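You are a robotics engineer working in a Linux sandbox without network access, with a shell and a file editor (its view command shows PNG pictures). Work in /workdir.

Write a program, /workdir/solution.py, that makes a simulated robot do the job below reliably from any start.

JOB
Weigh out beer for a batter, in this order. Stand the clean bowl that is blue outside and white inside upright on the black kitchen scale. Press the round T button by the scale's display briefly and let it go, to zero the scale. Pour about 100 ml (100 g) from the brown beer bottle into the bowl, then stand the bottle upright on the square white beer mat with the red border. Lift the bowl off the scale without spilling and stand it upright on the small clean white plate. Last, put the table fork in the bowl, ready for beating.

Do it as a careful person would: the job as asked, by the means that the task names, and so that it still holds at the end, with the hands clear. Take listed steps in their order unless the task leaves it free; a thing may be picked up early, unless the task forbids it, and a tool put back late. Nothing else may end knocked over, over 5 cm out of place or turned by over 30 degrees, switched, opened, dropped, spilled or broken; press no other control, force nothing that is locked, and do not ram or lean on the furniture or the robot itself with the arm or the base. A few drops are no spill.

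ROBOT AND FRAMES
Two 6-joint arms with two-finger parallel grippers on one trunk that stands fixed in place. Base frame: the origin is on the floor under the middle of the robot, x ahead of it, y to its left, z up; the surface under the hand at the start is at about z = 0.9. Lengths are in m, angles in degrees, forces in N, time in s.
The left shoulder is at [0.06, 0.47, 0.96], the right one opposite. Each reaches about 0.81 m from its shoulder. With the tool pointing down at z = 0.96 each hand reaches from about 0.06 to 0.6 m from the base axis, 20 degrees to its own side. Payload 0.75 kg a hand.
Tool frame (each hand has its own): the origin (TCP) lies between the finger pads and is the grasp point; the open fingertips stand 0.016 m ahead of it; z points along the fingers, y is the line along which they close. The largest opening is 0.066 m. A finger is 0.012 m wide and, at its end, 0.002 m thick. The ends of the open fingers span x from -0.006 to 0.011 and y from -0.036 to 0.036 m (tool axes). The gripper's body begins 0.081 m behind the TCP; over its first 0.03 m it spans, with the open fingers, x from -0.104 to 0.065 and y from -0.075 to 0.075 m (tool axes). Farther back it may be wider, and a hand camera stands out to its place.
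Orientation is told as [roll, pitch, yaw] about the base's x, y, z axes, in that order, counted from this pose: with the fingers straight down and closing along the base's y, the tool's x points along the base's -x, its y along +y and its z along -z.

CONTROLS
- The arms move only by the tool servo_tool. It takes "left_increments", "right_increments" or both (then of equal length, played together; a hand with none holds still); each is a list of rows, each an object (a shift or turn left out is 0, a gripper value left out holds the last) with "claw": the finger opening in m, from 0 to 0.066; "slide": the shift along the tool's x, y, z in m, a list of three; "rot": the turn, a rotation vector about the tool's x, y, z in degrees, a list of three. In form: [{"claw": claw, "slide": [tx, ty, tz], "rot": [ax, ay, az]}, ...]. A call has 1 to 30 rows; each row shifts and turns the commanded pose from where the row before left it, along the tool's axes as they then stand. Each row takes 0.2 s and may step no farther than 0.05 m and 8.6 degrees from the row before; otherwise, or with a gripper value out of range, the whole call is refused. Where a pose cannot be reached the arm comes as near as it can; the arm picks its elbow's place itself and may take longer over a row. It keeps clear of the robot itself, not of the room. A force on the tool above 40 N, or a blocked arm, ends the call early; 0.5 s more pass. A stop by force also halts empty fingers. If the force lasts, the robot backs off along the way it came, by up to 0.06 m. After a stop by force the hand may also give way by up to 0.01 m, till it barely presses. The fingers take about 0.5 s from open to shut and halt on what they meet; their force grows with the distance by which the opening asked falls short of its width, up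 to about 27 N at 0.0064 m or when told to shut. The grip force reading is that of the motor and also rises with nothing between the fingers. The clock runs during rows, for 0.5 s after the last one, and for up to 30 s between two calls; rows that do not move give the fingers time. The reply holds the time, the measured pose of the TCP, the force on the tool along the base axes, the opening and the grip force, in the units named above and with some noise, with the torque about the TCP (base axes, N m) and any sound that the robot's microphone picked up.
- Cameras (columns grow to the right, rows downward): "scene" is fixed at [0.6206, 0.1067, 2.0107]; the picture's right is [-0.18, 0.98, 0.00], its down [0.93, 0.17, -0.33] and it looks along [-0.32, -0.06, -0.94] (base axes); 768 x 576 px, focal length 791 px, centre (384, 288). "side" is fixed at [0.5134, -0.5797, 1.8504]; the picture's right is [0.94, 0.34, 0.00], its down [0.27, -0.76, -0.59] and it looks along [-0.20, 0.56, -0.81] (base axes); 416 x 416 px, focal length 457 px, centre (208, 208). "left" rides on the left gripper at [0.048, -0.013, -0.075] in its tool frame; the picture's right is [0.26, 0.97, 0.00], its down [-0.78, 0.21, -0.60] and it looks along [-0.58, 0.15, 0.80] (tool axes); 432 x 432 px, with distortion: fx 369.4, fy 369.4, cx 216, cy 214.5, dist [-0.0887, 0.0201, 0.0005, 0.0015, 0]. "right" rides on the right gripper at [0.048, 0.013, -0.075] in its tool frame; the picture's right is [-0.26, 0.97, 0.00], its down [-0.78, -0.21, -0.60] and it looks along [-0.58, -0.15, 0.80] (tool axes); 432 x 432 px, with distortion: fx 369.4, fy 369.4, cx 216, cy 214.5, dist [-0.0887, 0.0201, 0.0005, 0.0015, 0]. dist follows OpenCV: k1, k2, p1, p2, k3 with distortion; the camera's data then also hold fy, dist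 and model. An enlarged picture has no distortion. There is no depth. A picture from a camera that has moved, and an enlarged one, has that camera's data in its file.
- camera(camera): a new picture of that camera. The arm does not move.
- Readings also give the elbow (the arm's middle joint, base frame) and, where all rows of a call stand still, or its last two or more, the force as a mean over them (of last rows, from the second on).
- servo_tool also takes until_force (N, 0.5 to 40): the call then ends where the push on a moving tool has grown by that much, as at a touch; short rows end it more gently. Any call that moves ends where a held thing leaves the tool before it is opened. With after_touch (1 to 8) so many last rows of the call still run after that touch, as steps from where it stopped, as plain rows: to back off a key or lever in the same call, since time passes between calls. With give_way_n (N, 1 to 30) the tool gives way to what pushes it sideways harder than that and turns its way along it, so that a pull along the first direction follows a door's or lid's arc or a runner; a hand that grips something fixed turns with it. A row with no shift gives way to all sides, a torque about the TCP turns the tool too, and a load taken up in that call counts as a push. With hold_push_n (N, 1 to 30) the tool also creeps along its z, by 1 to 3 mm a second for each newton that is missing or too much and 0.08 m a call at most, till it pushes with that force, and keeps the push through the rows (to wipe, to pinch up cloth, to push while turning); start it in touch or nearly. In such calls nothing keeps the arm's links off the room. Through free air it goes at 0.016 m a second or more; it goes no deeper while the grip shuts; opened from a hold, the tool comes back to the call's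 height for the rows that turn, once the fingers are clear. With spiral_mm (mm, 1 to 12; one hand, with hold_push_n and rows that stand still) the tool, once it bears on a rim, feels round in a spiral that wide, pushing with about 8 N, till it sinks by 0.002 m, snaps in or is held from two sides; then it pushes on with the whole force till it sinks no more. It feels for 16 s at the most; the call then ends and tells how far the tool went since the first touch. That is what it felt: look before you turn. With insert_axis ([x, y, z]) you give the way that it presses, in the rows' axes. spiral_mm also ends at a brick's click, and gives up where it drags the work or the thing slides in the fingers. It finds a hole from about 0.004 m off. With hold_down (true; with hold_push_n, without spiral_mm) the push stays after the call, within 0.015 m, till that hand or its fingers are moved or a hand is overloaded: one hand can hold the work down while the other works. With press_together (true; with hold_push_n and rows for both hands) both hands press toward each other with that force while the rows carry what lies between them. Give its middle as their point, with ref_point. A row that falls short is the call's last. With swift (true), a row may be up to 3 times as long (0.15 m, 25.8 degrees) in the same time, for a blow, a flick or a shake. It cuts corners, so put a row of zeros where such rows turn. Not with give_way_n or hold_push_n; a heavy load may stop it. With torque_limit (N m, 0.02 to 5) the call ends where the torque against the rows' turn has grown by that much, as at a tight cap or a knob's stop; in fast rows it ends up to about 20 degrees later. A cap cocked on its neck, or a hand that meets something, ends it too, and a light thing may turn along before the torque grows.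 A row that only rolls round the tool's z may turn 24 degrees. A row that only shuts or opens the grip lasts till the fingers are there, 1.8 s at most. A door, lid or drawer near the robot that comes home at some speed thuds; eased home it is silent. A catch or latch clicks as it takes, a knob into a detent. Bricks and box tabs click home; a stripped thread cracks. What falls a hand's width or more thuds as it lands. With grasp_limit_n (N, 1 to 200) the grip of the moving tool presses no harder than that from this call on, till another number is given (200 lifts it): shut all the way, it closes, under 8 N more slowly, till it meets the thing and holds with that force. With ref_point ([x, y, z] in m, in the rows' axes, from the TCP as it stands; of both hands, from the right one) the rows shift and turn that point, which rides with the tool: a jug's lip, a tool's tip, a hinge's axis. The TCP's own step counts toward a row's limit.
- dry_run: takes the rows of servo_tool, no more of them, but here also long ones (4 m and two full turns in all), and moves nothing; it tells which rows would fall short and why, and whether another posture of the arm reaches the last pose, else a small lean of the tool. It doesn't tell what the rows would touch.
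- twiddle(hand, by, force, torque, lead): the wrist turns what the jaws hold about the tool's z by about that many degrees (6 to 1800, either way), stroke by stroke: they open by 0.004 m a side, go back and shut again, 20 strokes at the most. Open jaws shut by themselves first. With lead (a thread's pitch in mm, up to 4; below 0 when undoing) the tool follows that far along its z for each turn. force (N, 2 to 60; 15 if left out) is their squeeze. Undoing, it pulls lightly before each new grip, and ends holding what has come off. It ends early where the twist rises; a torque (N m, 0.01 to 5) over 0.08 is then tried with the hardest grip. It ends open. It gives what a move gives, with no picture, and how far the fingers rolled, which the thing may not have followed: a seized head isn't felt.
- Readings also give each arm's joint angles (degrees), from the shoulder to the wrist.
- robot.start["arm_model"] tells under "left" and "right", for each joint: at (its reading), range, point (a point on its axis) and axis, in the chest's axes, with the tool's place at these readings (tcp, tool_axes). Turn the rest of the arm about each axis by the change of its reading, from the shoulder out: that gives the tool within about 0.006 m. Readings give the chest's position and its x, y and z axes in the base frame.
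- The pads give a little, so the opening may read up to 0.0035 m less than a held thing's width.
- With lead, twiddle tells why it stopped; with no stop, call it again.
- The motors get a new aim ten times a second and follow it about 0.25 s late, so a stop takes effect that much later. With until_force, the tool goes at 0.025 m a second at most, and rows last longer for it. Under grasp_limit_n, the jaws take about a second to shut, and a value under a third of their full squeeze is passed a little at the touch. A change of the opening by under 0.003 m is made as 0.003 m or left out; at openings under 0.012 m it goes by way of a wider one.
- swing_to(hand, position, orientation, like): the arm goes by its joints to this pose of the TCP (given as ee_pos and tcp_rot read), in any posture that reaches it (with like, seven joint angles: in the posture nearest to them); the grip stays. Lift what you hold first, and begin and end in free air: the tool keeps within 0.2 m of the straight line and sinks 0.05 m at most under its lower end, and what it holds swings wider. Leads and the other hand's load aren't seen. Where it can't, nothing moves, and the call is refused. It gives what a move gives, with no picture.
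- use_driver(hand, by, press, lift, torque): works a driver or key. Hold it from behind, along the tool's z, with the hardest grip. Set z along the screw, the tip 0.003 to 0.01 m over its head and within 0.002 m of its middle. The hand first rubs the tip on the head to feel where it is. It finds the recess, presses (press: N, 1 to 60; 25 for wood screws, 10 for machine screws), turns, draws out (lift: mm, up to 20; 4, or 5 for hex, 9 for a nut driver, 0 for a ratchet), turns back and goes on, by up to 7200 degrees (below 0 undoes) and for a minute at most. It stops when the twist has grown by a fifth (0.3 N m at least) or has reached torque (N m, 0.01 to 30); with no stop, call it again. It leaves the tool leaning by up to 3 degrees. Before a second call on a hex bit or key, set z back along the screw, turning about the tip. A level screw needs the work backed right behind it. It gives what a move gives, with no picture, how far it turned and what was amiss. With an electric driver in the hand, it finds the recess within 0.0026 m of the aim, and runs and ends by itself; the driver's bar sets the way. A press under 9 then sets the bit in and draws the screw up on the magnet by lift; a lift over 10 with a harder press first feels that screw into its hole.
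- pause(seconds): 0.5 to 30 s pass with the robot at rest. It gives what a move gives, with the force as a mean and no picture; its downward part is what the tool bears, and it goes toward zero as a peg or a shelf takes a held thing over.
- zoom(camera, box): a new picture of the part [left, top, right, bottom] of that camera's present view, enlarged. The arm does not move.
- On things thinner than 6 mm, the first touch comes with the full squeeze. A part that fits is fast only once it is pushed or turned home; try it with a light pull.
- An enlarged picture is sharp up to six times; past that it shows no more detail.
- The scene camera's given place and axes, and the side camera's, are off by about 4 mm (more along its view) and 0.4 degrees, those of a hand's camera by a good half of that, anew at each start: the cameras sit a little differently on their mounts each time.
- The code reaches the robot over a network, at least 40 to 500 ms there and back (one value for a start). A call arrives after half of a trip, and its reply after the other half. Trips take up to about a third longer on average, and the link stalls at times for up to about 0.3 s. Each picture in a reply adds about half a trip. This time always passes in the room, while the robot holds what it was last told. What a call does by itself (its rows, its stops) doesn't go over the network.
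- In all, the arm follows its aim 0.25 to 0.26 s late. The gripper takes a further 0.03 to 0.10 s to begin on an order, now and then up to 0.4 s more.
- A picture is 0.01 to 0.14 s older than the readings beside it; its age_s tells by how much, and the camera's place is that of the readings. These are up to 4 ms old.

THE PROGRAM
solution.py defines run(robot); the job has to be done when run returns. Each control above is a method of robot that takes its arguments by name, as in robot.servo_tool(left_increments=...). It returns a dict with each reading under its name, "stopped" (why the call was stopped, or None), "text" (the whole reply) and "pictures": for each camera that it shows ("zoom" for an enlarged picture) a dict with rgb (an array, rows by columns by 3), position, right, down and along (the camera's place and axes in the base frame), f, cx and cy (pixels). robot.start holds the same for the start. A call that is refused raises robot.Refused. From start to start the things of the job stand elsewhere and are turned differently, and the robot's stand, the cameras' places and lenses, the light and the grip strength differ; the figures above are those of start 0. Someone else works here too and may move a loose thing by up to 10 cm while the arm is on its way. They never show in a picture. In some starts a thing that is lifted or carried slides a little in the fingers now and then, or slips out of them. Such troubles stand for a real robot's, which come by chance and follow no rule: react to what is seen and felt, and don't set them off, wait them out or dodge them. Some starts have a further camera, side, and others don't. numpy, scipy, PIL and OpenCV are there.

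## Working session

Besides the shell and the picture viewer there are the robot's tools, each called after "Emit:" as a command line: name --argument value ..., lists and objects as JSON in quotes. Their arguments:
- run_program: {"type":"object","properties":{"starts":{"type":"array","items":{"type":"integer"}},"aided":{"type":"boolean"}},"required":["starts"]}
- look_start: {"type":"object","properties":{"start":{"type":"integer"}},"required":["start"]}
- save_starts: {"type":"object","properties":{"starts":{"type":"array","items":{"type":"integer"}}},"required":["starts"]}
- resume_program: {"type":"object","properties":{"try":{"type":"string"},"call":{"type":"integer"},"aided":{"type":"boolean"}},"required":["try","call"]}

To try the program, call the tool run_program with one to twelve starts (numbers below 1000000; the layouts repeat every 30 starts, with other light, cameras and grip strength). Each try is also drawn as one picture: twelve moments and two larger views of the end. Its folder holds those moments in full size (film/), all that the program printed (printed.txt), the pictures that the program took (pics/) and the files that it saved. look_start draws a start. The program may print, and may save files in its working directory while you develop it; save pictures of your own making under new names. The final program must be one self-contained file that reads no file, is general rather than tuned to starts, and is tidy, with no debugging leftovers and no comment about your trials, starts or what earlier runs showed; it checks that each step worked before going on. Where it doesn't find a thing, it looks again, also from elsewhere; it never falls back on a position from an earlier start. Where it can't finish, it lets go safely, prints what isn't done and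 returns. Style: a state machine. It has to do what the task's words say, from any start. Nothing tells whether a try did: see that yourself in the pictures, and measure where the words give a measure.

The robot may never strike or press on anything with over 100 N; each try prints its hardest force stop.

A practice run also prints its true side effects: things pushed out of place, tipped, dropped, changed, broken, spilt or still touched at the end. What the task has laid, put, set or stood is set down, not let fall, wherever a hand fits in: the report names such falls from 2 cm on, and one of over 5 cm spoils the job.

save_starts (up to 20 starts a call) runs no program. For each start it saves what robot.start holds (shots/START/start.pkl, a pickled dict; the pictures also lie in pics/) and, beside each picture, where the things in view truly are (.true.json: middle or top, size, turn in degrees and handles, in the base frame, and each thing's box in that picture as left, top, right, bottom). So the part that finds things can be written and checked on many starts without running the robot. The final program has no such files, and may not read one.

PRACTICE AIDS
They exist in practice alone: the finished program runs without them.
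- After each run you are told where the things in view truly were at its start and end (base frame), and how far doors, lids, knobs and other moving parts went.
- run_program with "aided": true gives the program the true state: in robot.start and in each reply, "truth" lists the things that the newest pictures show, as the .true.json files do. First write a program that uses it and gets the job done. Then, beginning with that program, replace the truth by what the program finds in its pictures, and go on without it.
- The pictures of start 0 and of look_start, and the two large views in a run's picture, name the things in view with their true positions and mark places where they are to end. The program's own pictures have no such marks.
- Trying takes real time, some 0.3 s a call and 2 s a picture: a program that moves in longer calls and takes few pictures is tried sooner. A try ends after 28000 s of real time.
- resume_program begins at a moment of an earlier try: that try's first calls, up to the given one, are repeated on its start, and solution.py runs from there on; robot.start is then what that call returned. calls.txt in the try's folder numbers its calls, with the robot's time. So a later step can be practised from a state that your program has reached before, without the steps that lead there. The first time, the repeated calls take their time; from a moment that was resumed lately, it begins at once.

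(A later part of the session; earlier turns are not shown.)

```bash
cd /workdir; cat src/p4_world.py src/p6_eyes.py
```

```text
# ---------------------------------------------------------------- seeing

class View:
    """One picture, with the arms' readings at that moment. Its pose is kept up to date by the world model."""

    def __init__(self, camera, picture, arms):
        self.camera = camera
        self.rgb = cv2.GaussianBlur(picture["rgb"].astype(np.float32), (0, 0), 0.7)
        axes = np.array([picture[key] for key in ("right", "down", "along")], float).T
        self.pose = self.given = rot_exp(rot_log(axes)), np.array(picture["position"], float)
        self.focal = np.array([picture["f"], picture.get("fy", picture["f"])], float)
        self.centre = np.array([picture["cx"], picture["cy"]], float) - 0.5
        self.size = np.array(self.rgb.shape[1::-1])
        self.distortion = picture.get("dist")
        self.note_arms(arms)

    def note_arms(self, arms):
        self.joints = {name: arm.read_joints() for name, arm in arms.items()}
        self.openings = {name: arm.width() for name, arm in arms.items()}

    def pixels(self, local):
        """Pixels of points that are given in the camera's axes."""
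        flat = local[..., :2] / np.maximum(local[..., 2:], 1e-3)
        if self.distortion is not None:
            k1, k2, p1, p2, _ = self.distortion
            x, y = np.moveaxis(np.clip(flat, -3, 3), -1, 0)
            square = np.minimum(x * x + y * y, 2)
            gain = 1 + square * (k1 + square * k2)
            flat = np.stack([x * gain + 2 * p1 * x * y + p2 * (square + 2 * x * x),
                             y * gain + p1 * (square + 2 * y * y) + 2 * p2 * x * y], -1)
        return flat * self.focal + self.centre

    def local(self, points):
        return (points - self.pose[1]) @ self.pose[0]

    def project(self, points):
        return self.pixels(self.local(points))

    def balanced(self):
        """The colours as shares of the picture's white."""
        light = self.rgb.sum(-1)
        return (self.rgb + 1) / np.median(self.rgb[light >= np.percentile(light, 97)] + 1, axis=0)

    def within(self, pixels, margin=2):
        return ((pixels > margin) & (pixels < self.size - 1 - margin)).all(-1)


def sample(image, pixels, order=1):
    return map_coordinates(image, [pixels[..., 1], pixels[..., 0]], order=order, mode="nearest")


def contrast(bright, dark):
    return (bright - dark) / (np.abs(bright) + np.abs(dark) + 30)


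def agreement(view, image, free, bright, dark, full_contrast=0.25, tints=None):
    """How well pairs of pixels are bright and dark, from 0 to 1; pairs that cannot be seen count a little."""
    score = np.clip(contrast(sample(image, bright), sample(image, dark)) / full_contrast, 0, 1)
    if tints is not None:
        score = score * sample(tints[0], bright, 0) * sample(tints[1], dark, 0)
    return np.where(view.within(bright) & view.within(dark) & (sample(free, bright, 0) > 0), score, 0.35)


class Outline:
    """The edges of one thing as they are expected in one view."""

    def __init__(self, world, view, thing, state):
        self.world, self.view, self.thing = world, view, thing
        pose = world.seen_pose(view, thing, state)
        self.points, tangents, bright = np.moveaxis(thing.edges(invert(pose)[1]), 1, 0)
        local = placed(pose, self.points)
        self.at = view.pixels(local)
        along, toward = (view.pixels(placed(pose, self.points + 1e-4 * way)) - self.at for way in (tangents, bright))
        normals = unit(along[:, ::-1] * (1, -1))
        self.normals = normals * np.sign((normals * toward).sum(1, keepdims=True))
        self.noise = np.hypot(0.5, 0.0004 * view.focal[0] / np.maximum(local[:, 2], 0.03))
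        self.image, self.free = view.rgb @ thing.channel, world.free_of_cover(view, thing)
        self.visible = view.within(self.at, 4) & (sample(self.free, self.at, 0) > 0)

    def predicted(self, states):
        return self.view.pixels(placed(self.world.seen_pose(self.view, self.thing, states), self.points))

    def score(self, states, reach):
        at, step = self.predicted(states)[:, ::2], (self.normals * self.noise[:, None] * reach)[::2]
        return agreement(self.view, self.image, self.free, at + step, at - step).sum(1)

    def measure(self, reach):
        """Offsets of the picture's edges along the normals, and which of them are there at all."""
        steps = np.arange(-reach - 2, reach + 2.1, 0.5)
        profile = sample(self.image, self.at[:, None] + (self.normals * self.noise[:, None])[:, None] * steps[:, None])
        rise, steps = profile[:, 6:] - profile[:, :-6], steps[3:-3]
        best = (rise * np.exp(-0.5 * (steps / reach) ** 2))[:, 1:-1].argmax(1) + 1
        rows = np.arange(len(best))
        near = np.abs(np.arange(len(steps)) - best[:, None]) <= 4
        weights = np.maximum(rise - 0.6 * rise[rows, best][:, None], 0) * near + 1e-9
        clear = contrast(profile[rows, best + 6], profile[rows, best]) > 0.07
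        return self.noise * (weights * steps).sum(1) / weights.sum(1), clear & self.visible


class World:
    """Joint estimate of the arms' joint offsets, the cameras' mounting errors and the poses of the things.

    Each picture updates it as an iterated Kalman filter, from the edges of the things in view.
    """

    def __init__(self):
        self.arms, self.things, self.blocks = {}, [], {}
        self.mean, self.cov = np.zeros(0), np.zeros((0, 0))
        self.random = np.random.default_rng(0)
        for hand in ("left", "right"):
            self.reset(hand + " joints", 0, np.array([0.9, 0.6, 0.6, 2.3, 2.3, 2.3]) * DEG)
            self.reset(hand, 0, [0.2 * DEG] * 3 + [0.0017, 0.0017, 0.0033])
        for camera in ("scene", "side"):
            self.reset(camera, 0, [0.35 * DEG] * 3 + [0.004, 0.004, 0.008])

    def reset(self, name, mean, spread):
        if name not in self.blocks:
            self.blocks[name] = np.arange(len(spread)) + len(self.mean)
            self.mean, self.cov = np.pad(self.mean, (0, len(spread))), np.pad(self.cov, (0, len(spread)))
        block = self.blocks[name]
        self.mean[block] = mean
        self.cov[block, :] = self.cov[:, block] = 0
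        self.cov[block, block] = np.square(spread)

    def loosen(self, name, spread):
        self.cov[self.blocks[name], self.blocks[name]] += np.square(spread)

    def value(self, name, state=None):
        return (self.mean if state is None else state)[..., self.blocks[name]]

    def doubt(self, thing):
        """How unsure the thing's place on the counter is."""
        block = self.blocks[thing.name][:2]
        return np.sqrt(np.linalg.eigvalsh(self.cov[np.ix_(block, block)])[-1])

    def put(self, thing, place, yaw=0.0, spread=0.005):
        """From now on the thing stands upright at about this place."""
        thing.holder = None
        turn = 4 * DEG if len(thing.yaws) > 1 else 1e-4
        self.reset(thing.name, [*place, 0, 0, yaw], [spread, spread, 3e-4, 1e-3, 1e-3, turn])
        if thing not in self.things:
            self.things.append(thing)

    def support(self, thing, spot):
        """The height of what a thing would stand on at this spot."""
        return max([COUNTER] + [COUNTER + other.floor for other in self.things
                                if other.floor and thing.stands_on_things
                                and norm(self.place(other, other.seat)[:2] - spot) < other.seat_radius])

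    def attach(self, thing, arm, shift):
        """From now on the thing rides with this hand, whose closing has shifted it a little."""
        thing.last_stand = self.place(thing)
        thing.holder, thing.grip_pose, thing.grip_width = arm, arm.pose(), arm.width()
        self.reset(thing.name, self.value(thing.name) + np.r_[shift, 0, 0, 0], [0.002] * 3 + [1 * DEG] * 2 + [1e-4])

    def loosen_grip(self, thing):
        """A held thing may have slid along the pads, most likely downward, or turned between them."""
        rot, pos = thing.grip_pose
        self.mean[self.blocks[thing.name][2]] -= max(thing.felt_height(thing.holder.width()) - self.grip_height(thing), 0)
        lever = self.value(thing.name)[:3] - pos
        slides = 0.002 * rot[:, 0], 0.002 * rot[:, 2], 0.008 * unit(UP - rot[:, 1] * rot[2, 1])
        ways = np.array([np.r_[slide, 0, 0, 0] for slide in slides]
                        + [turn * np.r_[np.cross(axis, lever), axis[:2], 0] for turn, axis in zip(thing.play, rot.T)])
        self.cov[np.ix_(*[self.blocks[thing.name]] * 2)] += ways.T @ ways

    def other(self, arm):
        return next(other for other in self.arms.values() if other is not arm)

    def load_of(self, arm):
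        return next((thing for thing in self.things if thing.holder is arm), None)

    def in_hand(self, thing):
        """A held thing's pose in the tool's axes."""
        return compose(invert(thing.holder.pose()), self.pose(thing))

    def grip_height(self, thing):
        """How far above its foot a thing is held."""
        return invert(self.in_hand(thing))[1][2]

    def hand_pose(self, name, joints, state):
        return self.arms[name].forward(joints + self.value(name + " joints", state))

    def pose(self, thing, view=None, state=None):
        values = self.value(thing.name, state)
        pose = rot_x(values[..., 3]) @ rot_y(values[..., 4]) @ rot_z(values[..., 5]), values[..., :3]
        if thing.holder is None:
            return pose
        joints = thing.holder.read_joints() if view is None else view.joints[thing.holder.name]
        return compose(self.hand_pose(thing.holder.name, joints, state), compose(invert(thing.grip_pose), pose))

    def place(self, thing, point=np.zeros(3)):
        rot, pos = self.pose(thing)
        return pos + rot @ point

    def camera_pose(self, view, state=None):
        pose = view.given
        if view.camera in self.arms:
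            joints = view.joints[view.camera]
            mount = compose(invert(self.arms[view.camera].forward(joints)), pose)
            pose = compose(self.hand_pose(view.camera, joints, state), mount)
        error = self.value(view.camera, state) + self.value("picture", state)[..., :6]
        return compose(pose, (rot_exp(error[..., :3]), error[..., 3:]))

    def seen_pose(self, view, thing, state):
        return compose(invert(self.camera_pose(view, state)), self.pose(thing, view, state))

    def admit(self, view):
        """Begin with a new picture, which has a small error of its own in pose and in where its edges lie."""
        turn, shift = (0.12 * DEG, 0.0008) if view.camera in self.arms else (0.02 * DEG, 0.0002)
        self.reset("picture", 0, [turn] * 3 + [shift] * 3 + [0.4])
        view.pose = self.camera_pose(view)

    def free_of_cover(self, view, thing=None):
        """Mask of the pixels where neither the robot nor another tall thing can hide this thing."""
        free = np.ones(view.rgb.shape[:2], np.uint8)

        def block(points):
            local = view.local(points)
            if local[:, 2].min() > 0.003:
                cv2.fillConvexPoly(free, cv2.convexHull(np.round(view.pixels(local)).astype(np.int32)), 0)

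        for name, arm in self.arms.items():
            q = view.joints[name] + self.value(name + " joints")
            for side in (-1, 1):
                block(placed(arm.forward(q), finger_corners(view.openings[name], side)))
            if name != view.camera:
                disc = ring(1, 0, 12)[:, 0] @ view.pose[0].T
                for centre, radius in zip(*arm_balls(arm.shoulder, q, view.openings[name])):
                    block(centre + disc * (radius + 0.006))
        for other in self.things:
            if other.is_tall and other is not thing:
                rings = [ring(radius + 0.003, height, 16)[:, 0] for height, radius in other.profile]
                for lower, upper in zip(rings, rings[1:]):
                    block(placed(self.pose(other, view), np.vstack([lower, upper])))
        return free

    def search(self, view, thing, low, high, height):
        """The best pose (x, y, yaw) of an upright thing within a rectangle, with its score."""
        image, free = view.rgb @ thing.channel, self.free_of_cover(view, thing)
        tints = thing.tints(*np.moveaxis(view.balanced(), -1, 0))
        pairs = self.random.permutation(thing.contrasts())

        def scores(poses, part):
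            points = placed((rot_z(poses[:, 2]), np.c_[poses[:, :2], np.full(len(poses), height)]), part.reshape(-1, 3))
            pixels = view.project(points)
            return agreement(view, image, free, pixels[:, ::2], pixels[:, 1::2], thing.full_contrast, tints).sum(1)

        places = grid(*(np.arange(a, b, 0.003) for a, b in zip(low, high)))
        poses = thing.candidates(places, view.pose[1])
        poses[:, :2] -= turned(rot_z(poses[:, 2]), pairs[:, 0].mean(0))[:, :2] * (len(thing.yaws) > 1)
        total = np.zeros(len(poses))
        for part in np.array_split(pairs, len(pairs) // 4):
            total = total + np.concatenate([scores(some, part) for some in np.array_split(poses, 1 + len(poses) // 50000)])
            keep = np.argsort(-total)[:max(len(total) // 4, 1500)]
            poses, total = poses[keep], total[keep]
        return poses[0], total[0] / len(pairs)

    def rough_state(self, view, things):
        """The state, drawn from the present estimate, whose edges fit the picture best."""
        outlines = [Outline(self, view, thing, self.mean) for thing in things]
        values, vectors = np.linalg.eigh(self.cov)
        root, best = vectors * np.sqrt(np.maximum(values, 0)), self.mean
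        for spread, count, reach in ((1.4, 2500, 8), (0.4, 600, 5), (0.15, 300, 3)):
            states = best + spread * self.random.standard_normal((count, len(best))) @ root.T
            states[0] = best
            best = states[sum(outline.score(states, reach) for outline in outlines).argmax()]
        return best

    def fit(self, view, things, state):
        """One iterated update from a rough state: the new state and covariance, and the share of edges found."""
        for reach in (10, 7, 5, 4, 4):
            view.pose = self.camera_pose(view, state)
            slopes, misses, weights, shares = [], [], [], {}
            for thing in things:
                outline = Outline(self, view, thing, state)
                offsets, found = outline.measure(reach)
                moved = outline.predicted(state + 1e-5 * np.eye(len(state))) - outline.at
                slope = (moved * outline.normals).sum(-1).T / 1e-5
                slope[:, self.blocks["picture"][6]] = 1
                miss = offsets - self.value("picture", state)[6]
                ratio = miss / outline.noise
                slopes.append(slope)
                misses.append(miss)
                weights.append(found * min(1, 30 / max(found.sum(), 1)) / outline.noise ** 2
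                               / (1 + (4 * ratio / reach) ** 2) ** 2)
                shares[thing] = (found & (np.abs(ratio) < 2.2)).sum() / max(outline.visible.sum(), 16)
            root = np.sqrt(np.concatenate(weights))
            slope, miss = np.vstack(slopes) * root[:, None], np.concatenate(misses) * root
            gain = np.linalg.solve(np.eye(len(state)) + self.cov @ slope.T @ slope, self.cov)
            pull = slope.T @ (miss + slope @ (state - self.mean))
            state = self.mean + gain @ pull
        surprise = (state - self.mean) @ (pull - slope.T @ slope @ (state - self.mean))
        return state, (gain + gain.T) / 2, shares, surprise

    def update(self, view, things=None):
        """Learn from a picture. Returns the things that it shows where they are thought to be."""
        self.admit(view)
        things = things or [thing for thing in self.things if thing.holder is None and thing.has_edges]
        things = [thing for thing in things if Outline(self, view, thing, self.mean).visible.sum() >= 8]
        while things:
            state, cov, shares, surprise = self.fit(view, things, self.rough_state(view, things))
            worst = min(things, key=lambda thing: shares[thing] / thing.least_share)
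            if shares[worst] >= worst.least_share and surprise < 45:
                self.mean, self.cov = state, cov
                break
            things.remove(worst)
        view.pose = self.camera_pose(view)
        return things


# ---------------------------------------------------------------- looking for things

NEAR_CORNER, FAR_CORNER = np.array([0.18, -0.6]), np.array([0.74, 0.62])


class Eyes:
    """Takes pictures and finds things in them."""

    def __init__(self, link, world):
        self.link, self.world = link, world
        self.first = {name: View(name, picture, world.arms) for name, picture in link.robot.start["pictures"].items()}
        self.fixed = [name for name in ("scene", "side") if name in self.first]
        self.mounts = {name: compose(invert(arm.read_pose()), self.first[name].given)
                       for name, arm in world.arms.items()}

    def preview(self, camera):
        """What is known of a picture before it is taken."""
        view = copy.copy(self.first[camera])
        view.note_arms(self.world.arms)
        if camera in self.mounts:
            view.given = compose(self.world.arms[camera].read_pose(), self.mounts[camera])
        self.world.admit(view)
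        return view

    def take(self, camera, around=None, reach=0.0):
        """A new picture; with around, enlarged to that reach round this point."""
        arguments = {}
        if around is not None:
            view = self.preview(camera)
            local = view.local(around)
            half = np.maximum(reach * view.focal[0] / max(local[2], 0.05), view.size.min() / 12)
            half = half * view.size / view.size.min()
            if (half < 0.45 * view.size).all():
                centre = np.clip(view.pixels(local), half, view.size - half)
                arguments["box"] = [int(round(edge)) for edge in (*(centre - half), *(centre + half))]
        reply = self.link.call("zoom" if arguments else "camera", camera=camera, **arguments)
        view = View(camera, reply["pictures"]["zoom" if arguments else camera], self.world.arms)
        self.world.admit(view)
        return view

    def close_up(self, camera, around, reach):
        """A new picture that is enlarged if the camera is a distant, fixed one."""
        return self.take(camera, around, reach) if camera in self.fixed else self.take(camera)

    def visible_share(self, camera, thing):
        return Outline(self.world, self.preview(camera), thing, self.world.mean).visible.mean()

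    def sees(self, view, thing):
        """Whether the picture shows the thing about where it is thought to be; the estimate is refined if so."""
        self.world.loosen(thing.name, [0.002, 0.002, 0, 0, 0, 1 * DEG * (len(thing.yaws) > 1)])
        return thing in self.world.update(view)

    def discovers(self, view, thing, low, high, heights):
        """Search a rectangle for the thing, and take it as found if its edges fit there."""
        world = self.world
        guesses = [(*world.search(view, thing, low, high, height), height) for height in heights]
        for pose, score, height in sorted(guesses, key=lambda guess: -guess[1]):
            if score > thing.least_score:
                before = world.mean.copy(), world.cov.copy(), list(world.things), dict(world.blocks)
                world.put(thing, at_height(pose, world.support(thing, pose[:2])), pose[2], 0.006)
                if thing in world.update(view):
                    return True
                world.mean, world.cov, world.things, world.blocks = before
        return False

    def spots(self, camera, thing):
        """Look at a thing with one camera; where it is not as it was, search round that place."""
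        place = self.world.place(thing)
        view = self.close_up(camera, place + thing.height * UP / 2, 0.2)
        return self.sees(view, thing) or self.discovers(view, thing, place[:2] - 0.13, place[:2] + 0.13,
                                                        sorted({round(place[2], 3), COUNTER}))

    def confirm(self, thing):
        """Look at a thing with the cameras that show most of it. None means that it is hidden from them all."""
        shares = {camera: self.visible_share(camera, thing) for camera in self.first}
        cameras = sorted((camera for camera in shares if shares[camera] > 0.35 or camera == "scene"),
                         key=lambda camera: -shares[camera] - 0.25 * (camera == "scene"))
        if any(self.spots(camera, thing) for camera in cameras):
            return True
        return False if max(shares[camera] for camera in cameras) > 0.6 else None

    def measure_held(self, thing):
        """See how a thing sits in the fingers, in case it has slid. One that has tipped rights itself when set down."""
        world = self.world
        if thing.has_tipped() or not thing.has_edges:
            return
        world.loosen_grip(thing)
        for camera in [*self.fixed, world.other(thing.holder).name, thing.holder.name]:
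            if self.visible_share(camera, thing) > (0.04 if camera == thing.holder.name else 0.35):
                world.update(self.close_up(camera, world.place(thing, 0.6 * thing.height * UP), 0.14), [thing])

    def scan(self, camera, thing, whole):
        """Search the whole counter: in the camera's whole picture first, then in enlarged parts of it."""
        world = self.world
        heights = [COUNTER]
        if self.discovers(whole, thing, NEAR_CORNER, FAR_CORNER, heights):
            if camera not in self.fixed or self.sees(self.take(camera, world.place(thing), 0.2), thing):
                return True
            world.things.remove(thing)
        if camera in self.fixed:
            for y in (0.15, -0.15, 0.42, -0.42):
                centre = np.array([0.45, y, COUNTER])
                if self.discovers(self.take(camera, centre, 0.28), thing, centre[:2] - 0.26, centre[:2] + 0.26, heights):
                    return True
        return False

    def fork_pose(self, view, fork, centre, reach):
        """The score and pose of what looks most like the fork on the counter round a place."""
        lines = Lines(view, centre)
        guesses = lines.guesses(fork, centre[:2] - reach, centre[:2] + reach)
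        return max((lines.best_pose(fork.looks(side), guesses) for side in {False, fork.fallen}), key=lambda found: found[0])

    def spots_fork(self, camera, fork, place=None):
        """Look closely for the fork round a place, or round where it is thought to be."""
        place = self.world.place(fork) if place is None else place
        view = self.close_up(camera, place, 0.14)
        score, pose = self.fork_pose(view, fork, place, 0.16)
        if score > fork.least_score:
            self.world.put(fork, at_height(pose, COUNTER), pose[2])
        return score > fork.least_score

    def scan_for_fork(self, camera, fork, centre):
        score, pose = self.fork_pose(self.take(camera, centre, 0.24), fork, centre, np.array([0.19, 0.28]))
        return score > 0.75 * fork.least_score and self.spots_fork(camera, fork, at_height(pose, COUNTER))

    def fork_is_in(self, camera, fork, bowl):
        """Whether the fork's handle leans out of the bowl, whichever way."""
        foot = self.world.place(bowl)
        lines = Lines(self.take(camera, foot + bowl.height * UP, 0.16), foot)
        yaw, along, aside = grid(np.arange(0, 360, 2.5) * DEG, np.arange(-0.062, -0.044, 0.004), np.arange(-0.02, 0.021, 0.004)).T
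        places = foot + along[:, None] * heading(yaw) + aside[:, None] * heading(yaw + np.pi / 2)
        return any(lines.best_pose(fork.looks(side), np.c_[places[:, :2], yaw], foot[2] + 0.052, fork.slope_in_bowl,
                                   tines_count=False)[0] > fork.least_score for side in {False, fork.fallen})

    def grams(self, camera, scale, refit=True):
        view = self.take(camera, self.world.place(scale, scale.display), 0.05)
        grams = None if refit else read_display(view, self.world.pose(scale))
        if grams is None and self.world.update(view, [scale]):
            grams = read_display(view, self.world.pose(scale))
        return grams
```

```bash
cd /workdir; cat src/p7_plan.py
```

```text
# ---------------------------------------------------------------- planning

MAST = (-0.17, 0.0, 0.06, 2.5)
BACK_HEIGHT = 1.03
HOVER, BACK_OFF = 0.04, 0.06
EASY_HEFT, MOST_HEFT = 1.15, 1.25
# The bottle's tilt, and how far its mouth is then short of the bowl's middle and above the rim.
POUR_PATH = np.array([(0, 0.15, 0.19), (30, 0.072, 0.165), (45, 0.034, 0.13), (55, 0.018, 0.105), (60, 0.015, 0.093),
                      (75, 0.015, 0.07), (90, 0.015, 0.056), (110, 0.015, 0.05)])


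def crowding(gaps, wanted=0.035):
    """Cost of the gaps (last axis) to a number of obstacles."""
    return np.where(gaps.min(-1) > 0.003, ((np.maximum(wanted - gaps, 0) / 0.012) ** 2).sum(-1), np.inf)


def distance_cost(first, second):
    """Cost of going from one posture to another."""
    return np.nan_to_num(0.4 * norm(first - second) ** 2, nan=np.inf, posinf=np.inf)


def ranked(costs):
    """The numbers of the options that are possible at all, the cheapest first."""
    return np.argsort(costs)[:np.isfinite(costs).sum()]


def ball_gaps(centres, radii, others, other_radii):
    return norm(centres[..., None, :] - others[..., None, :, :]) - radii[:, None] - other_radii


class Planner:
    """Chooses postures and ways that keep clear of the things, the back of the counter and the robot itself."""

    def __init__(self, world):
        self.world = world
        self.back = FAR_CORNER[0]
        self.most_heft = MOST_HEFT

    def balls(self, arm, q, opening, grip=None, load=None):
        centres, radii = arm_balls(arm.shoulder, q, opening)
        if load is None:
            return centres, radii
        held = placed(compose(arm.forward(q), grip), load.balls[:, :3])
        return np.concatenate([centres, held], -2), np.r_[radii, load.balls[:, 3]]

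    def balls_now(self, arm, q=None):
        """The balls of an arm and its load, as it stands or in other postures. Empty fingers count as open."""
        load = self.world.load_of(arm)
        return self.balls(arm, arm.joints() if q is None else q, arm.width() if load else OPEN,
                          load and self.world.in_hand(load), load)

    def post_gaps(self, thing, centres, radii):
        posts = np.array(thing.posts() if thing else [MAST], float).reshape(-1, 4)
        if thing:
            posts[:, [0, 1, 3]] = placed(self.world.pose(thing), posts[:, [0, 1, 3]])
        aside = np.maximum(norm(centres[..., None, :2] - posts[:, :2]) - posts[:, 2], 0)
        return np.hypot(aside, np.maximum(centres[..., 2:] - posts[:, 3], 0)).min(-1, initial=1) - radii

    def gaps(self, arm, centres, radii, touch=(), ignore=(), avoid=None):
        """The least gap of an arm's balls to each obstacle. The fingers may touch some things; some do not count."""
        index = np.arange(len(radii))
        fingers, arm_end = index < FINGER_BALLS, HAND_BALLS + 11
        outer = (index <= HAND_BALLS) | (index >= arm_end)
        moving = (index < arm_end - 2) | outer
        gaps = [np.where(fingers & bool(touch) | ~moving, 1, centres[..., 2] - radii - COUNTER),
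                np.hypot(np.maximum(self.back - centres[..., 0], 0),
                         np.maximum(centres[..., 2] - BACK_HEIGHT, 0)) - radii + 0.015]
        gaps += [np.where(fingers & (thing in touch), 1, self.post_gaps(thing, centres, radii))
                 for thing in self.world.things + [None] if thing not in ignore and not (thing and thing.holder)]
        own = slice(arm_end - 4, arm_end)
        gaps.append(ball_gaps(centres[..., outer, :], radii[outer], centres[..., own, :], radii[own]).min(-1))
        gaps.append(ball_gaps(centres, radii, *(avoid or self.balls_now(self.world.other(arm)))).min(-1) - 0.01)
        return np.stack([gap.min(-1) for gap in gaps], -1)

    def cost(self, arm, q, opening, grip=None, load=None, mass=0.0, **options):
        """Cost of each set of postures (set, posture, joint)."""
        total = strain(q)
        able = np.isfinite(total)
        total[able] += (np.maximum(heft(q[able], mass).max(1) - EASY_HEFT, 0) / 0.05) ** 2
        total[able] += crowding(self.gaps(arm, *self.balls(arm, q[able], opening, grip, load), **options).min(1))
        return total

    def reach_cost(self, arm, pose, opening, steps, **options):
        """Postures and cost for an array of tool poses, each with some shifted copies (pose, step, xyz)."""
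        rot, pos = pose
        shifted = pos[:, None] + np.stack(np.broadcast_arrays(0 * pos, *steps), 1)
        q = arm.inverse(np.repeat(rot[:, None], shifted.shape[1], 1), shifted)
        return q, self.cost(arm, q, opening, **options)

    def route(self, arm, start, goal, margin):
        """Rows of a way between two postures that is clear by this margin once away from its ends, or None.

        It may rise and draw in toward the shoulder. A load turns about the upright only, and stays low if it can.
        """
        t = np.linspace(0, 1, 41)
        first, last = arm.forward(start), arm.forward(goal)
        loaded = self.world.load_of(arm) is not None
        change = last[0] @ first[0].T
        yaw = np.arctan2(change[1, 0] - change[0, 1], change[0, 0] + change[1, 1])
        heights, spans = grid([0, 0.12, 0.16, 0.2, 0.24, 0.29, 0.35], [1, 0.44, 0.36, 0.28]).T[..., None]
        paths, costs = [], []
        for wait, variant in grid([0, 0.2], [0, 1]):
            share, ramp = smooth((t - wait) / (1 - 2 * wait)), smooth(np.minimum(t, 1 - t) / (0.4 - wait))
            plain = start + share[:, None] * (goal - start)
            rot, pos, _, wrist = chain(arm.shoulder, plain)
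            if loaded:
                spin = yaw - variant * np.copysign(2 * np.pi, yaw)
                rest = rot_log((rot_z(spin) @ first[0]).T @ last[0])
                rot = rot_z(share * spin) @ first[0] @ rot_exp(share[:, None] * rest)
            out = (wrist - arm.shoulder) * (1, 1, 0)
            hop, pull = np.maximum(COUNTER + heights - pos[:, 2], 0) * ramp, np.maximum(norm(out) - spans, 0) * ramp
            path = arm.inverse(rot, wrist + rot[..., 2] * WRIST_TO_TCP + hop[..., None] * UP - pull[..., None] * unit(out))
            if variant and not loaded:
                path[..., 3:] = plain[:, 3:]
            paths.append(path)
            costs.append((30 if loaded else 6) * (hop.max(1) + pull.max(1)) + wait)
        paths = np.concatenate(paths)
        costs = np.concatenate(costs) + strain(paths[:, 3:])
        able = np.isfinite(costs)
        far = np.minimum(*(norm(arm.forward(paths[able])[1] - end[1]) for end in (first, last)))[..., None]
        gaps = self.gaps(arm, *self.balls_now(arm, paths[able]))
        gaps += np.maximum(0.008 - gaps[:, :1], 0)
        gaps[gaps < np.minimum(0.4 * far, margin)] = 0
        costs[able] += crowding(gaps, np.minimum(0.025 + 0.4 * far, 0.04 if loaded else 0.06)).sum(1) / 8
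        if not np.isfinite(costs.min()):
            return None
        return self.paced(arm, paths[costs.argmin()], *((0.028, 5.0) if loaded or margin < 0.01 else (0.043, 7.3)))

    def detour(self, arm, start, goal, margin):
        """Rows of such a way with a stop in free space near one of its ends, or None."""
        yaw, *shift = grid(np.array([-40, 0, 40]) * DEG, [-0.12, 0, 0.08], [-0.12, 0, 0.12], [0.04, 0.12, 0.2]).T
        stops = np.vstack([arm.inverse(rot_z(yaw) @ rot, pos + np.transpose(shift))
                           for rot, pos in map(arm.forward, (start, goal))])
        stops = stops[np.isfinite(strain(stops[:, None]))]
        costs = strain(stops[:, None]) + crowding(self.gaps(arm, *self.balls_now(arm, stops)), 0.06)
        for stop in stops[ranked(costs + norm(stops - start) + norm(stops - goal))[:12]]:
            first = self.route(arm, start, stop, margin)
            second = None if first is None else self.route(arm, stop, goal, margin)
            if second is not None:
                return np.vstack([first, second])
        return None

    def paced(self, arm, path, pace, turn):
        """The same path in rows that start and end softly."""
        rot, pos = arm.forward(path)
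        effort = np.r_[0, np.cumsum(np.max([norm(np.diff(pos, axis=0)) / pace,
                                            norm(rot_log(np.swapaxes(rot[:-1], 1, 2) @ rot[1:])) / (turn * DEG),
                                            np.abs(np.diff(path, axis=0)).max(1) / (1.3 * turn * DEG)], 0) + 1e-9)]
        wanted = effort[-1] * eased(int(1.5 * effort[-1]) + 2)
        return np.stack([np.interp(wanted, effort, joint) for joint in path.T], 1)

    def viewpoints(self, arm, mount, point, distances, wish=(0, 0), avoid=None):
        """Postures from which the hand's camera has a clear view of a point, the best first.

        The wish is the hand's yaw, counted from the way the arm points, and its lean.
        """
        yaw, lean, roll, distance = grid(np.arange(-90, 91, 15) * DEG, np.arange(-40, 31, 10) * DEG,
                                         np.array([-20, 0, 20]) * DEG, distances).T
        rot = rot_z(bearing(point - arm.shoulder) + yaw) @ rot_y(lean) @ rot_x(roll) @ TOOL_DOWN
        eye = point - rot @ mount[0] @ unit([0, -0.22, 1]) * distance[:, None]
        q, cost = self.reach_cost(arm, (rot, eye - rot @ mount[1]), OPEN, [], avoid=avoid)
        able = np.flatnonzero(np.isfinite(cost))
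        ray = point + np.linspace(0.05, 0.9, 12)[:, None] * (eye[able] - point)[:, None]
        width = np.linspace(0.025, 0.005, 12)
        gaps = [ball_gaps(ray, width, *(avoid or self.balls_now(self.world.other(arm)))).min((1, 2))]
        gaps += [self.post_gaps(thing, ray, 0).min(1) for thing in self.world.things if thing.is_tall
                 and not thing.holder and norm((self.world.place(thing) - point)[:2]) > thing.radius]
        cost = cost[able] + ((np.maximum(0.02 - np.stack(gaps, -1), 0) / 0.008) ** 2).sum(-1) + (
            ((yaw - wish[0]) / 0.7) ** 2 + ((lean - wish[1]) / 0.4) ** 2 + (roll / 0.5) ** 2
            + ((distance - distances[0]) / 0.08) ** 2)[able]
        return q[able[np.argsort(cost)], 0]

    def bowl_grasp(self, bowl, start, spot, parked):
        """The arm and rim grasp that best take the bowl to a spot, with the postures at both ends; or None."""
        sides, pitches = np.arange(0, 360, 15) * DEG, np.arange(-45, 46, 15) * DEG
        choices = grid([-1, 1], pitches, sides)
        rot, pos = bowl.grasp(choices[:, 2], choices[:, 0], choices[:, 1])
        best = np.inf, None
        for arm in self.world.arms.values():
            if self.world.load_of(arm):
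                continue
            (take, take_cost), (put, put_cost) = (
                self.reach_cost(arm, (rot, pos + place), bowl.opening, [rot @ bowl.standoffs[0], HOVER * UP],
                                mass=bowl.mass, touch=[bowl], ignore=[bowl], avoid=parked[arm.name])
                for place in (start, spot))
            take, put = take[:, 0].reshape(-1, len(sides), 1, 6), put[:, 0].reshape(-1, 1, len(sides), 6)
            cost = (take_cost + (choices[:, 1] / 0.4) ** 2).reshape(-1, len(sides), 1) + put_cost.reshape(-1, 1, len(sides))
            cost = cost + distance_cost(take, put)
            grip, first, last = np.unravel_index(cost.argmin(), cost.shape)
            if cost.min() < best[0]:
                flip, pitch, side = choices[grip * len(sides) + first]
                best = cost.min(), (arm, bowl.grasp(side, flip, pitch), take[grip, first, 0], put[grip, 0, last])
        return best[1]

    def relay_spot(self, bowl, spot, parked):
        """A free spot among the things from which the other arm can take the bowl on."""
        others = [thing for thing in self.world.things if thing is not bowl]
        front = min(self.world.place(thing)[0] - thing.radius for thing in others)
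        places = grid(np.arange(front + 0.04, self.back - 0.1, 0.02), np.arange(-0.1, 0.25, 0.02), [COUNTER])
        free = np.min([self.post_gaps(thing, places, bowl.radius) for thing in others], 0) > 0.01
        for place in sorted(places[free], key=lambda place: norm(place - (0.3, 0, COUNTER)))[:40:2]:
            if self.bowl_grasp(bowl, place, spot, parked) and self.bowl_grasp(bowl, self.world.place(bowl), place, parked):
                return place
        raise Trouble("no way to carry the bowl")

    def stand_options(self, arm, thing, grip, spot, avoid=None):
        """The postures (down, backed off, above) that stand a held thing on a spot, and their costs."""
        rot, pos = compose((rot_z(np.arange(0, 360, 7.5) * DEG), spot), invert(grip))
        return self.reach_cost(arm, (rot, pos), thing.opening, [-BACK_OFF * rot[..., 2], HOVER * UP],
                               mass=thing.mass, touch=[thing], ignore=[thing], avoid=avoid)

    def draw_in(self, arm, thing):
        """The shortest clear shift along the counter after which the shoulder can lift a gripped thing."""
        (rot, pos), foot = arm.goal(), self.world.place(thing)
        distance, turn = grid(np.arange(0, 0.121, 0.01), np.array([0, -20, 20, -40, 40]) * DEG).T
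        steps = distance[:, None] * heading(bearing(arm.shoulder - pos) + turn)
        q = arm.inverse(rot, pos + steps)
        gaps = [self.post_gaps(other, foot + steps, thing.radius) for other in self.world.things if other is not thing]
        clear = (np.min(gaps, 0) > 0.008) & np.isfinite(strain(q[:, None])) | (distance == 0)
        cost = distance + np.maximum(heft(q, thing.mass) - self.most_heft, 0)
        return steps[np.where(clear, cost, np.inf).argmin()]

    def pour_poses(self, arm, grip, rim, side, skew, nearer, tilts):
        """Tool poses that tilt the held bottle over the bowl, the hand pointing to that side."""
        rim = rim + nearer * heading(bearing(arm.shoulder - rim))
        way = heading(side - arm.side * np.pi / 2 + skew)
        rot = rot_exp(np.cross(UP, way) * tilts[:, None] * DEG) @ rot_z(side - bearing(grip[0][2]))
        back, high = (np.interp(tilts, POUR_PATH[:, 0], POUR_PATH[:, column])[:, None] for column in (1, 2))
        return compose((rot, rim - back * way + high * UP - rot[..., 2] * Bottle.height), invert(grip))

    def pour_options(self, arm, bottle, grip, rim, avoid):
        """Ways (side, skew, nearer) to pour, with their postures from upright to fully tilted and their costs."""
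        ways = grid(np.arange(-90, 91, 10) * DEG, np.arange(-20, 21, 10) * DEG, [0, 0.02])
        q = np.array([arm.inverse(*self.pour_poses(arm, grip, rim, *way, np.linspace(0, 100, 9))) for way in ways])
        cost = self.cost(arm, q, OPEN, grip, bottle, bottle.mass, ignore=[bottle], avoid=avoid)
        return ways, q, cost + (ways[:, 1] / 0.3) ** 2 + (ways[:, 2] / 0.015) ** 2

    def bottle_grasp(self, bottle, rim, spot, parked):
        """The arm and grasp that best take the bottle, pour from it if a rim is given, and stand it on a spot.

        If no grasp serves for both, the bottle will have to be put back after pouring and taken anew.
        """
        sides, best = np.arange(-120, 121, 7.5) * DEG, (np.inf, None)
        for arm in self.world.arms.values():
            avoid = parked[arm.name]
            for pitch in np.array([5, 10, 17, 25]) * DEG:
                rot, pos = bottle.grasp(sides, pitch)
                q, cost = self.reach_cost(arm, (rot, pos + self.world.place(bottle)), OPEN,
                                          [rot @ bottle.standoffs[1], rot @ bottle.standoffs[0], HOVER * UP],
                                          mass=bottle.mass / 2, touch=[bottle], avoid=avoid)
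                if not np.isfinite(cost.min()):
                    continue
                grip = invert(bottle.grasp(0.0, pitch))
                ends, onward = self.stand_options(arm, bottle, grip, spot, avoid)
                if rim is not None:
                    _, pours, pour_cost = self.pour_options(arm, bottle, grip, rim, avoid)
                    onward = (onward + distance_cost(pours[:, :1], ends[:, 0])).min(1)
                    ends, onward = pours, pour_cost + np.minimum(onward, 25)
                cost = cost + 6 * pitch + (onward + distance_cost(q[:, :1], ends[:, 0])).min(1)
                if cost.min() < best[0]:
                    best = cost.min(), (arm, bottle.grasp(sides[cost.argmin()], pitch), q[cost.argmin(), 2])
        if best[1] is None:
            raise Trouble("no way to carry the bottle")
        return best[1]

    def lay_options(self, arm, fork, grip, bowl, avoid=None):
        """Ways to lay the held fork in the bowl, with their postures (down, backed off, above) and costs."""
        ways = np.arange(0, 360, 10) * DEG
        rot, pos = compose(fork.lying_in_bowl(ways), invert(grip))
        q, cost = self.reach_cost(arm, (rot, pos + self.world.place(bowl)), fork.opening,
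                                  [-BACK_OFF * rot[..., 2], 0.075 * UP], touch=[bowl], avoid=avoid)
        return ways, q, cost

    def fork_grasp(self, fork, bowl, parked):
        """The arm and grasp that best take the fork and lay it in the bowl.

        If there is no other way, the fingers may come near the low things beside it.
        """
        choices, best = grid([-1, 1], np.array([-13, 0, 13]) * DEG), (np.inf, None)
        low_things = [thing for thing in self.world.things if not thing.is_tall]
        for arm in self.world.arms.values():
            for flip, pitch in choices:
                grasp = fork.grasp(flip, pitch)
                rot, pos = compose(self.world.pose(fork), grasp)
                _, ends, end_cost = self.lay_options(arm, fork, invert(grasp), bowl, parked[arm.name])
                for touch, penalty in (([fork], 0), (low_things, 50)):
                    q, cost = self.reach_cost(arm, (rot[None], pos[None]), fork.opening,
                                              fork.standoffs @ rot.T, touch=touch, avoid=parked[arm.name])
                    total = cost[0] + penalty + 4 * abs(pitch) + (end_cost + distance_cost(ends[:, 0], q[0, 0])).min()
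                    if total < best[0]:
                        best = total, (arm, grasp, q[0, 1])
        if best[1] is None:
            raise Trouble("no way to carry the fork")
        return best[1]

    def press_options(self, scale, parked):
        """The arm and the tool's axes that best press the scale's button with shut fingers."""
        yaw, lean = grid(np.arange(-90, 91, 15) * DEG, np.arange(-35, 1, 5) * DEG).T
        best = np.inf, None
        for arm in self.world.arms.values():
            if self.world.load_of(arm):
                continue
            button = self.world.place(scale, scale.button)
            rot = rot_z(bearing(button - arm.shoulder) + yaw) @ rot_y(lean) @ TOOL_DOWN
            q, cost = self.reach_cost(arm, (rot, button - rot @ FINGERTIP), 0.0, [0.1 * UP],
                                      touch=[scale], avoid=parked[arm.name])
            cost += (lean / 0.3) ** 2 + (yaw / 1.5) ** 2
            if cost.min() < best[0]:
                best = cost.min(), (arm, rot[cost.argmin()], q[cost.argmin(), 1])
        if best[1] is None:
            raise Trouble("no way to the scale's button")
        return best[1]
```

```bash
cd /workdir; cat src/p8_moves.py
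```

```text
# ---------------------------------------------------------------- handling

class Hands:
    """Both arms at work: going places, watching, taking things up and setting them down."""

    def __init__(self, link, world, eyes, planner):
        self.link, self.world, self.eyes, self.planner = link, world, eyes, planner
        self.arms = list(world.arms.values())
        self.parked = {world.other(arm).name: planner.balls(arm, self.rest(arm), OPEN) for arm in self.arms}

    def rest(self, arm):
        """Out to the side, where the arm hides nothing."""
        place = at_height(arm.shoulder + (0.14, 0.25 * arm.side, 0), COUNTER + 0.3)
        return arm.inverse(rot_z(60 * DEG * arm.side) @ TOOL_DOWN, place)

    def check(self, arm, why=None):
        """Stop the step if a move was cut short or the load is gone."""
        load = self.world.load_of(arm)
        if load and not load.is_held(arm.width()):
            raise Trouble(f"the {load.name} is no longer in the hand")
        if why:
            raise Trouble(f"the {arm.name} arm stopped: {why}")

    def travel(self, arm, goals, claw=None):
        """Go to the first of these postures to which there is a clear way. Returns its number."""
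        load = self.world.load_of(arm)
        if arm.lost_aim and not load:
            arm.swing(arm.joints())
        for margin, (find_way, count) in product((0.024, 0.014, 0.0), ((self.planner.route, 8), (self.planner.detour, 1))):
            for number, goal in enumerate(goals[:count]):
                path = find_way(arm, arm.wanted(), goal, margin)
                if path is not None:
                    self.check(arm, arm.follow(path, claw=claw, trim=arm.trim * bool(load)))
                    return number
        raise Trouble(f"no clear way for the {arm.name} arm")

    def park(self, arm):
        if np.abs(arm.wanted() - self.rest(arm)).max() > 10 * DEG:
            self.travel(arm, [self.rest(arm)], OPEN)

    def watch(self, arm, point, distances, skip=0, **options):
        """Turn this hand's camera to a point."""
        postures = self.planner.viewpoints(arm, self.eyes.mounts[arm.name], point, distances, **options)
        self.travel(arm, postures[skip::3], OPEN)

    def stand_by(self, arm, point, way, grip, load):
        """Let the free arm watch a point from beside the way of the working arm, or else keep out of that way."""
        helper = self.world.other(arm)
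        if self.world.load_of(helper):
            return
        centres, radii = self.planner.balls(arm, way, OPEN, grip, load)
        centres = np.vstack([centres, centres + (HOVER + 0.02) * UP])
        try:
            self.watch(helper, point, (0.3, 0.38, 0.48), avoid=(centres.reshape(-1, 3), np.tile(radii, len(centres)) + 0.015))
        except Trouble:
            self.park(helper)

    def take(self, arm, thing, grasp, look):
        """Close in on a thing, looking at it from each standoff, then grip and lift it. grasp() gives the tool's pose."""
        def go(offset, **options):
            rot, pos = grasp()
            if norm(pos + rot @ offset - arm.goal()[1]) > 0.001:
                self.check(arm, arm.move(rot, pos + rot @ offset, **options))

        for standoff in thing.standoffs:
            go(standoff, pace=0.025)
            arm.settle(0.003)
            rot, pos = grasp()
            if not look() or norm(grasp()[1] - pos) > 0.015 or norm(rot_log(grasp()[0] @ rot.T)) > 10 * DEG:
                raise Trouble(f"the {thing.name} is not where it was")
        go(-thing.run_in * UP, pace=0.025)
        arm.settle(0.0015)
        go(np.zeros(3), pace=0.012, claw=thing.opening)
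        arm.settle(0.002, 2)
        self.check(arm, arm.grip(0))
        if not thing.is_held(arm.width()) or thing.felt_height(arm.width()) > thing.grip_height + 0.025:
            raise Trouble(f"the fingers missed the {thing.name}")
        rot, pos = grasp()
        across = unit(at_height(rot[:, 1], 0))
        self.world.attach(thing, arm, across * (across @ (arm.pose()[1] - pos)))
        self.lift(thing)

    def lift(self, thing):
        """Lift a gripped thing, drawn nearer first if it is too heavy at that reach. If it does not come well, put it back."""
        arm = thing.holder
        step = self.planner.draw_in(arm, thing)
        if step.any():
            thing.last_stand = thing.last_stand + step
            self.check(arm, arm.shift(step + 0.003 * UP, pace=0.012, burden=thing.mass))
        self.check(arm, arm.shift(HOVER * UP, pace=0.016, burden=thing.mass))
        if arm.goal()[1][2] - arm.pose()[1][2] > 0.6 * HOVER:
            self.planner.most_heft -= 0.06
            self.set_down(thing, thing.last_stand)
            raise Trouble(f"the {thing.name} is too heavy at that reach")
        arm.settle(0.004, 2)
        self.check(arm)
        if thing.has_edges and self.has_slid(thing):
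            self.set_down(thing, thing.last_stand)
            raise Trouble(f"the {thing.name} has slid in the fingers")

    def has_slid(self, thing):
        """Whether a held thing should be gripped anew; after two new grips, only if it is about to fall."""
        self.eyes.measure_held(thing)
        sunk = self.world.grip_height(thing) - thing.grip_height
        slid = thing.has_tipped() or sunk > (0.012 if thing.regrips < 2 else 0.02)
        thing.regrips += slid
        return slid

    def stand(self, thing, base=None):
        """Carry a held thing to its base, or back to where it stood, and set it down."""
        arm, world = thing.holder, self.world

        def seat():
            return world.place(base, base.seat) if base else thing.last_stand

        for _ in range(4):
            spot = seat()
            q, cost = self.planner.stand_options(arm, thing, world.in_hand(thing), spot)
            self.travel(arm, q[ranked(cost + distance_cost(q[:, 2], arm.wanted())), 2])
            arm.settle(0.004, 2)
            if base and self.eyes.confirm(base) is False:
                raise Trouble(f"the {base.name} is not where it was")
            if norm(seat() - spot) < 0.012:
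                self.eyes.measure_held(thing)
                return self.set_down(thing, seat())
        raise Trouble(f"the {base.name} does not stay in its place")

    def set_down(self, thing, seat):
        """Lower a held thing onto a seat just below it, let go and back off."""
        arm, world = thing.holder, self.world
        rot, above = arm.goal()
        foot = above + rot @ world.in_hand(thing)[1]
        pos = at_height(above + seat - foot, seat[2] + world.grip_height(thing))
        if above[2] > pos[2] + 0.025:
            self.check(arm, arm.move(rot, pos + 0.018 * UP, pace=0.015))
            arm.settle(0.003, 2, np.diag([1, 1, 0.2]))
            self.check(arm)
        self.check(arm, arm.move(rot, pos - 0.004 * UP, least=9, burden=0))
        landed = world.place(thing)
        arm.relax()
        self.let_go(arm, thing.opening)
        world.put(thing, at_height(landed, seat[2]))
        self.back_off(arm)

    def let_go(self, arm, opening):
        arm.grip(opening, rows=2)
        if arm.width() < opening - 0.006:
            arm.grip(opening, rows=4)

    def back_off(self, arm):
        self.check(arm, arm.shift(-BACK_OFF * arm.goal()[0][:, 2], pace=0.018))


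# ---------------------------------------------------------------- pouring

TARGET_GRAMS = 100
MOST_TILT = 104


class Pourer:
    """Tilts the held bottle over the bowl, led by the scale's display, which the other hand's camera reads."""

    def __init__(self, hands, bottle, bowl, scale):
        self.hands, self.link, self.world, self.eyes = hands, hands.link, hands.world, hands.eyes
        self.bottle, self.bowl, self.scale = bottle, bowl, scale
        self.arm = self.grip = self.rim = self.way = None
        self.grams, self.tilt = 0, 0.0
        self.begun = self.emptied = False

    def finished(self):
        return self.grams >= TARGET_GRAMS - 5 or self.emptied

    def present_rim(self):
        return self.world.place(self.bowl, self.bowl.height * UP)

    def poses(self, tilts):
        return self.hands.planner.pour_poses(self.arm, self.grip, self.rim, *self.way, np.array(tilts, float))

    def read(self, refit):
        return self.eyes.grams(self.world.other(self.arm).name, self.scale, refit)

    def tilt_through(self, tilts):
        self.tilt = tilts[-1]
        self.hands.check(self.arm, self.arm.follow(self.arm.inverse(*self.poses(tilts)), burden=self.bottle.mass))
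        if self.tilt and self.bottle.felt_height(self.arm.width()):
            raise Trouble("the bottle has slid in the fingers")

    def watch_bowl(self):
        self.eyes.confirm(self.bowl)
        if norm(self.present_rim() - self.rim) > 0.015:
            raise Trouble("the bowl is not where it was")

    def pour(self, way):
        """Pour up to the target, and bring the bottle upright again whatever happens."""
        self.arm, self.way, self.tilt = self.bottle.holder, way, 0.0
        self.grip, self.rim = self.world.in_hand(self.bottle), self.present_rim()
        rot, pos = self.poses([0])
        self.hands.check(self.arm, self.arm.move(rot[0], pos[0]))
        try:
            self.tilt_through(50 * eased(16))
            self.begun = True
            for _ in range(3):
                if not self.finished():
                    self.dose()
        finally:
            self.bottle.mass, self.bowl.mass = Bottle.mass - self.grams / 1000, Bowl.mass + self.grams / 1000
            if self.bottle.is_held(self.arm.width()):
                self.tilt_through(self.tilt * (1 - eased(4 + int(self.tilt / 4))))

    def dose(self):
        """Tilt on in steps that are sized by the display, and cut the stream off as it nears the target."""
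        step, then, blind = 0.0, self.link.now() - 1, 0
        for count in range(80):
            shown = self.read(refit=False)
            if shown is None or not -6 < shown - self.grams < 120:
                blind += 1
                if blind > 1:
                    raise Trouble("the display cannot be read")
                continue
            rate = max(shown - self.grams, 0) / (self.link.now() - then)
            self.grams, then, blind = max(shown, self.grams), self.link.now(), 0
            self.emptied = self.tilt >= MOST_TILT
            if shown + rate >= TARGET_GRAMS - 1 or self.emptied:
                break
            if shown == 0 and count % 4 == 2:
                self.watch_bowl()
            per_degree = np.interp(self.tilt, (60, 75, 82), (5, 13, 20))
            room = TARGET_GRAMS + 3 - shown - 2.2 * rate - 0.7 * step * per_degree * (shown > 0)
            step = np.clip(0.7 * room / per_degree, 0, np.interp(self.tilt, (68, 78), (3, 1.25)))
            self.tilt_through([self.tilt + step])
        self.tilt_through(self.tilt - np.array([5, 9, 10]))
        self.link.wait(1.5)
        self.grams = self.read(refit=True) or self.grams
```

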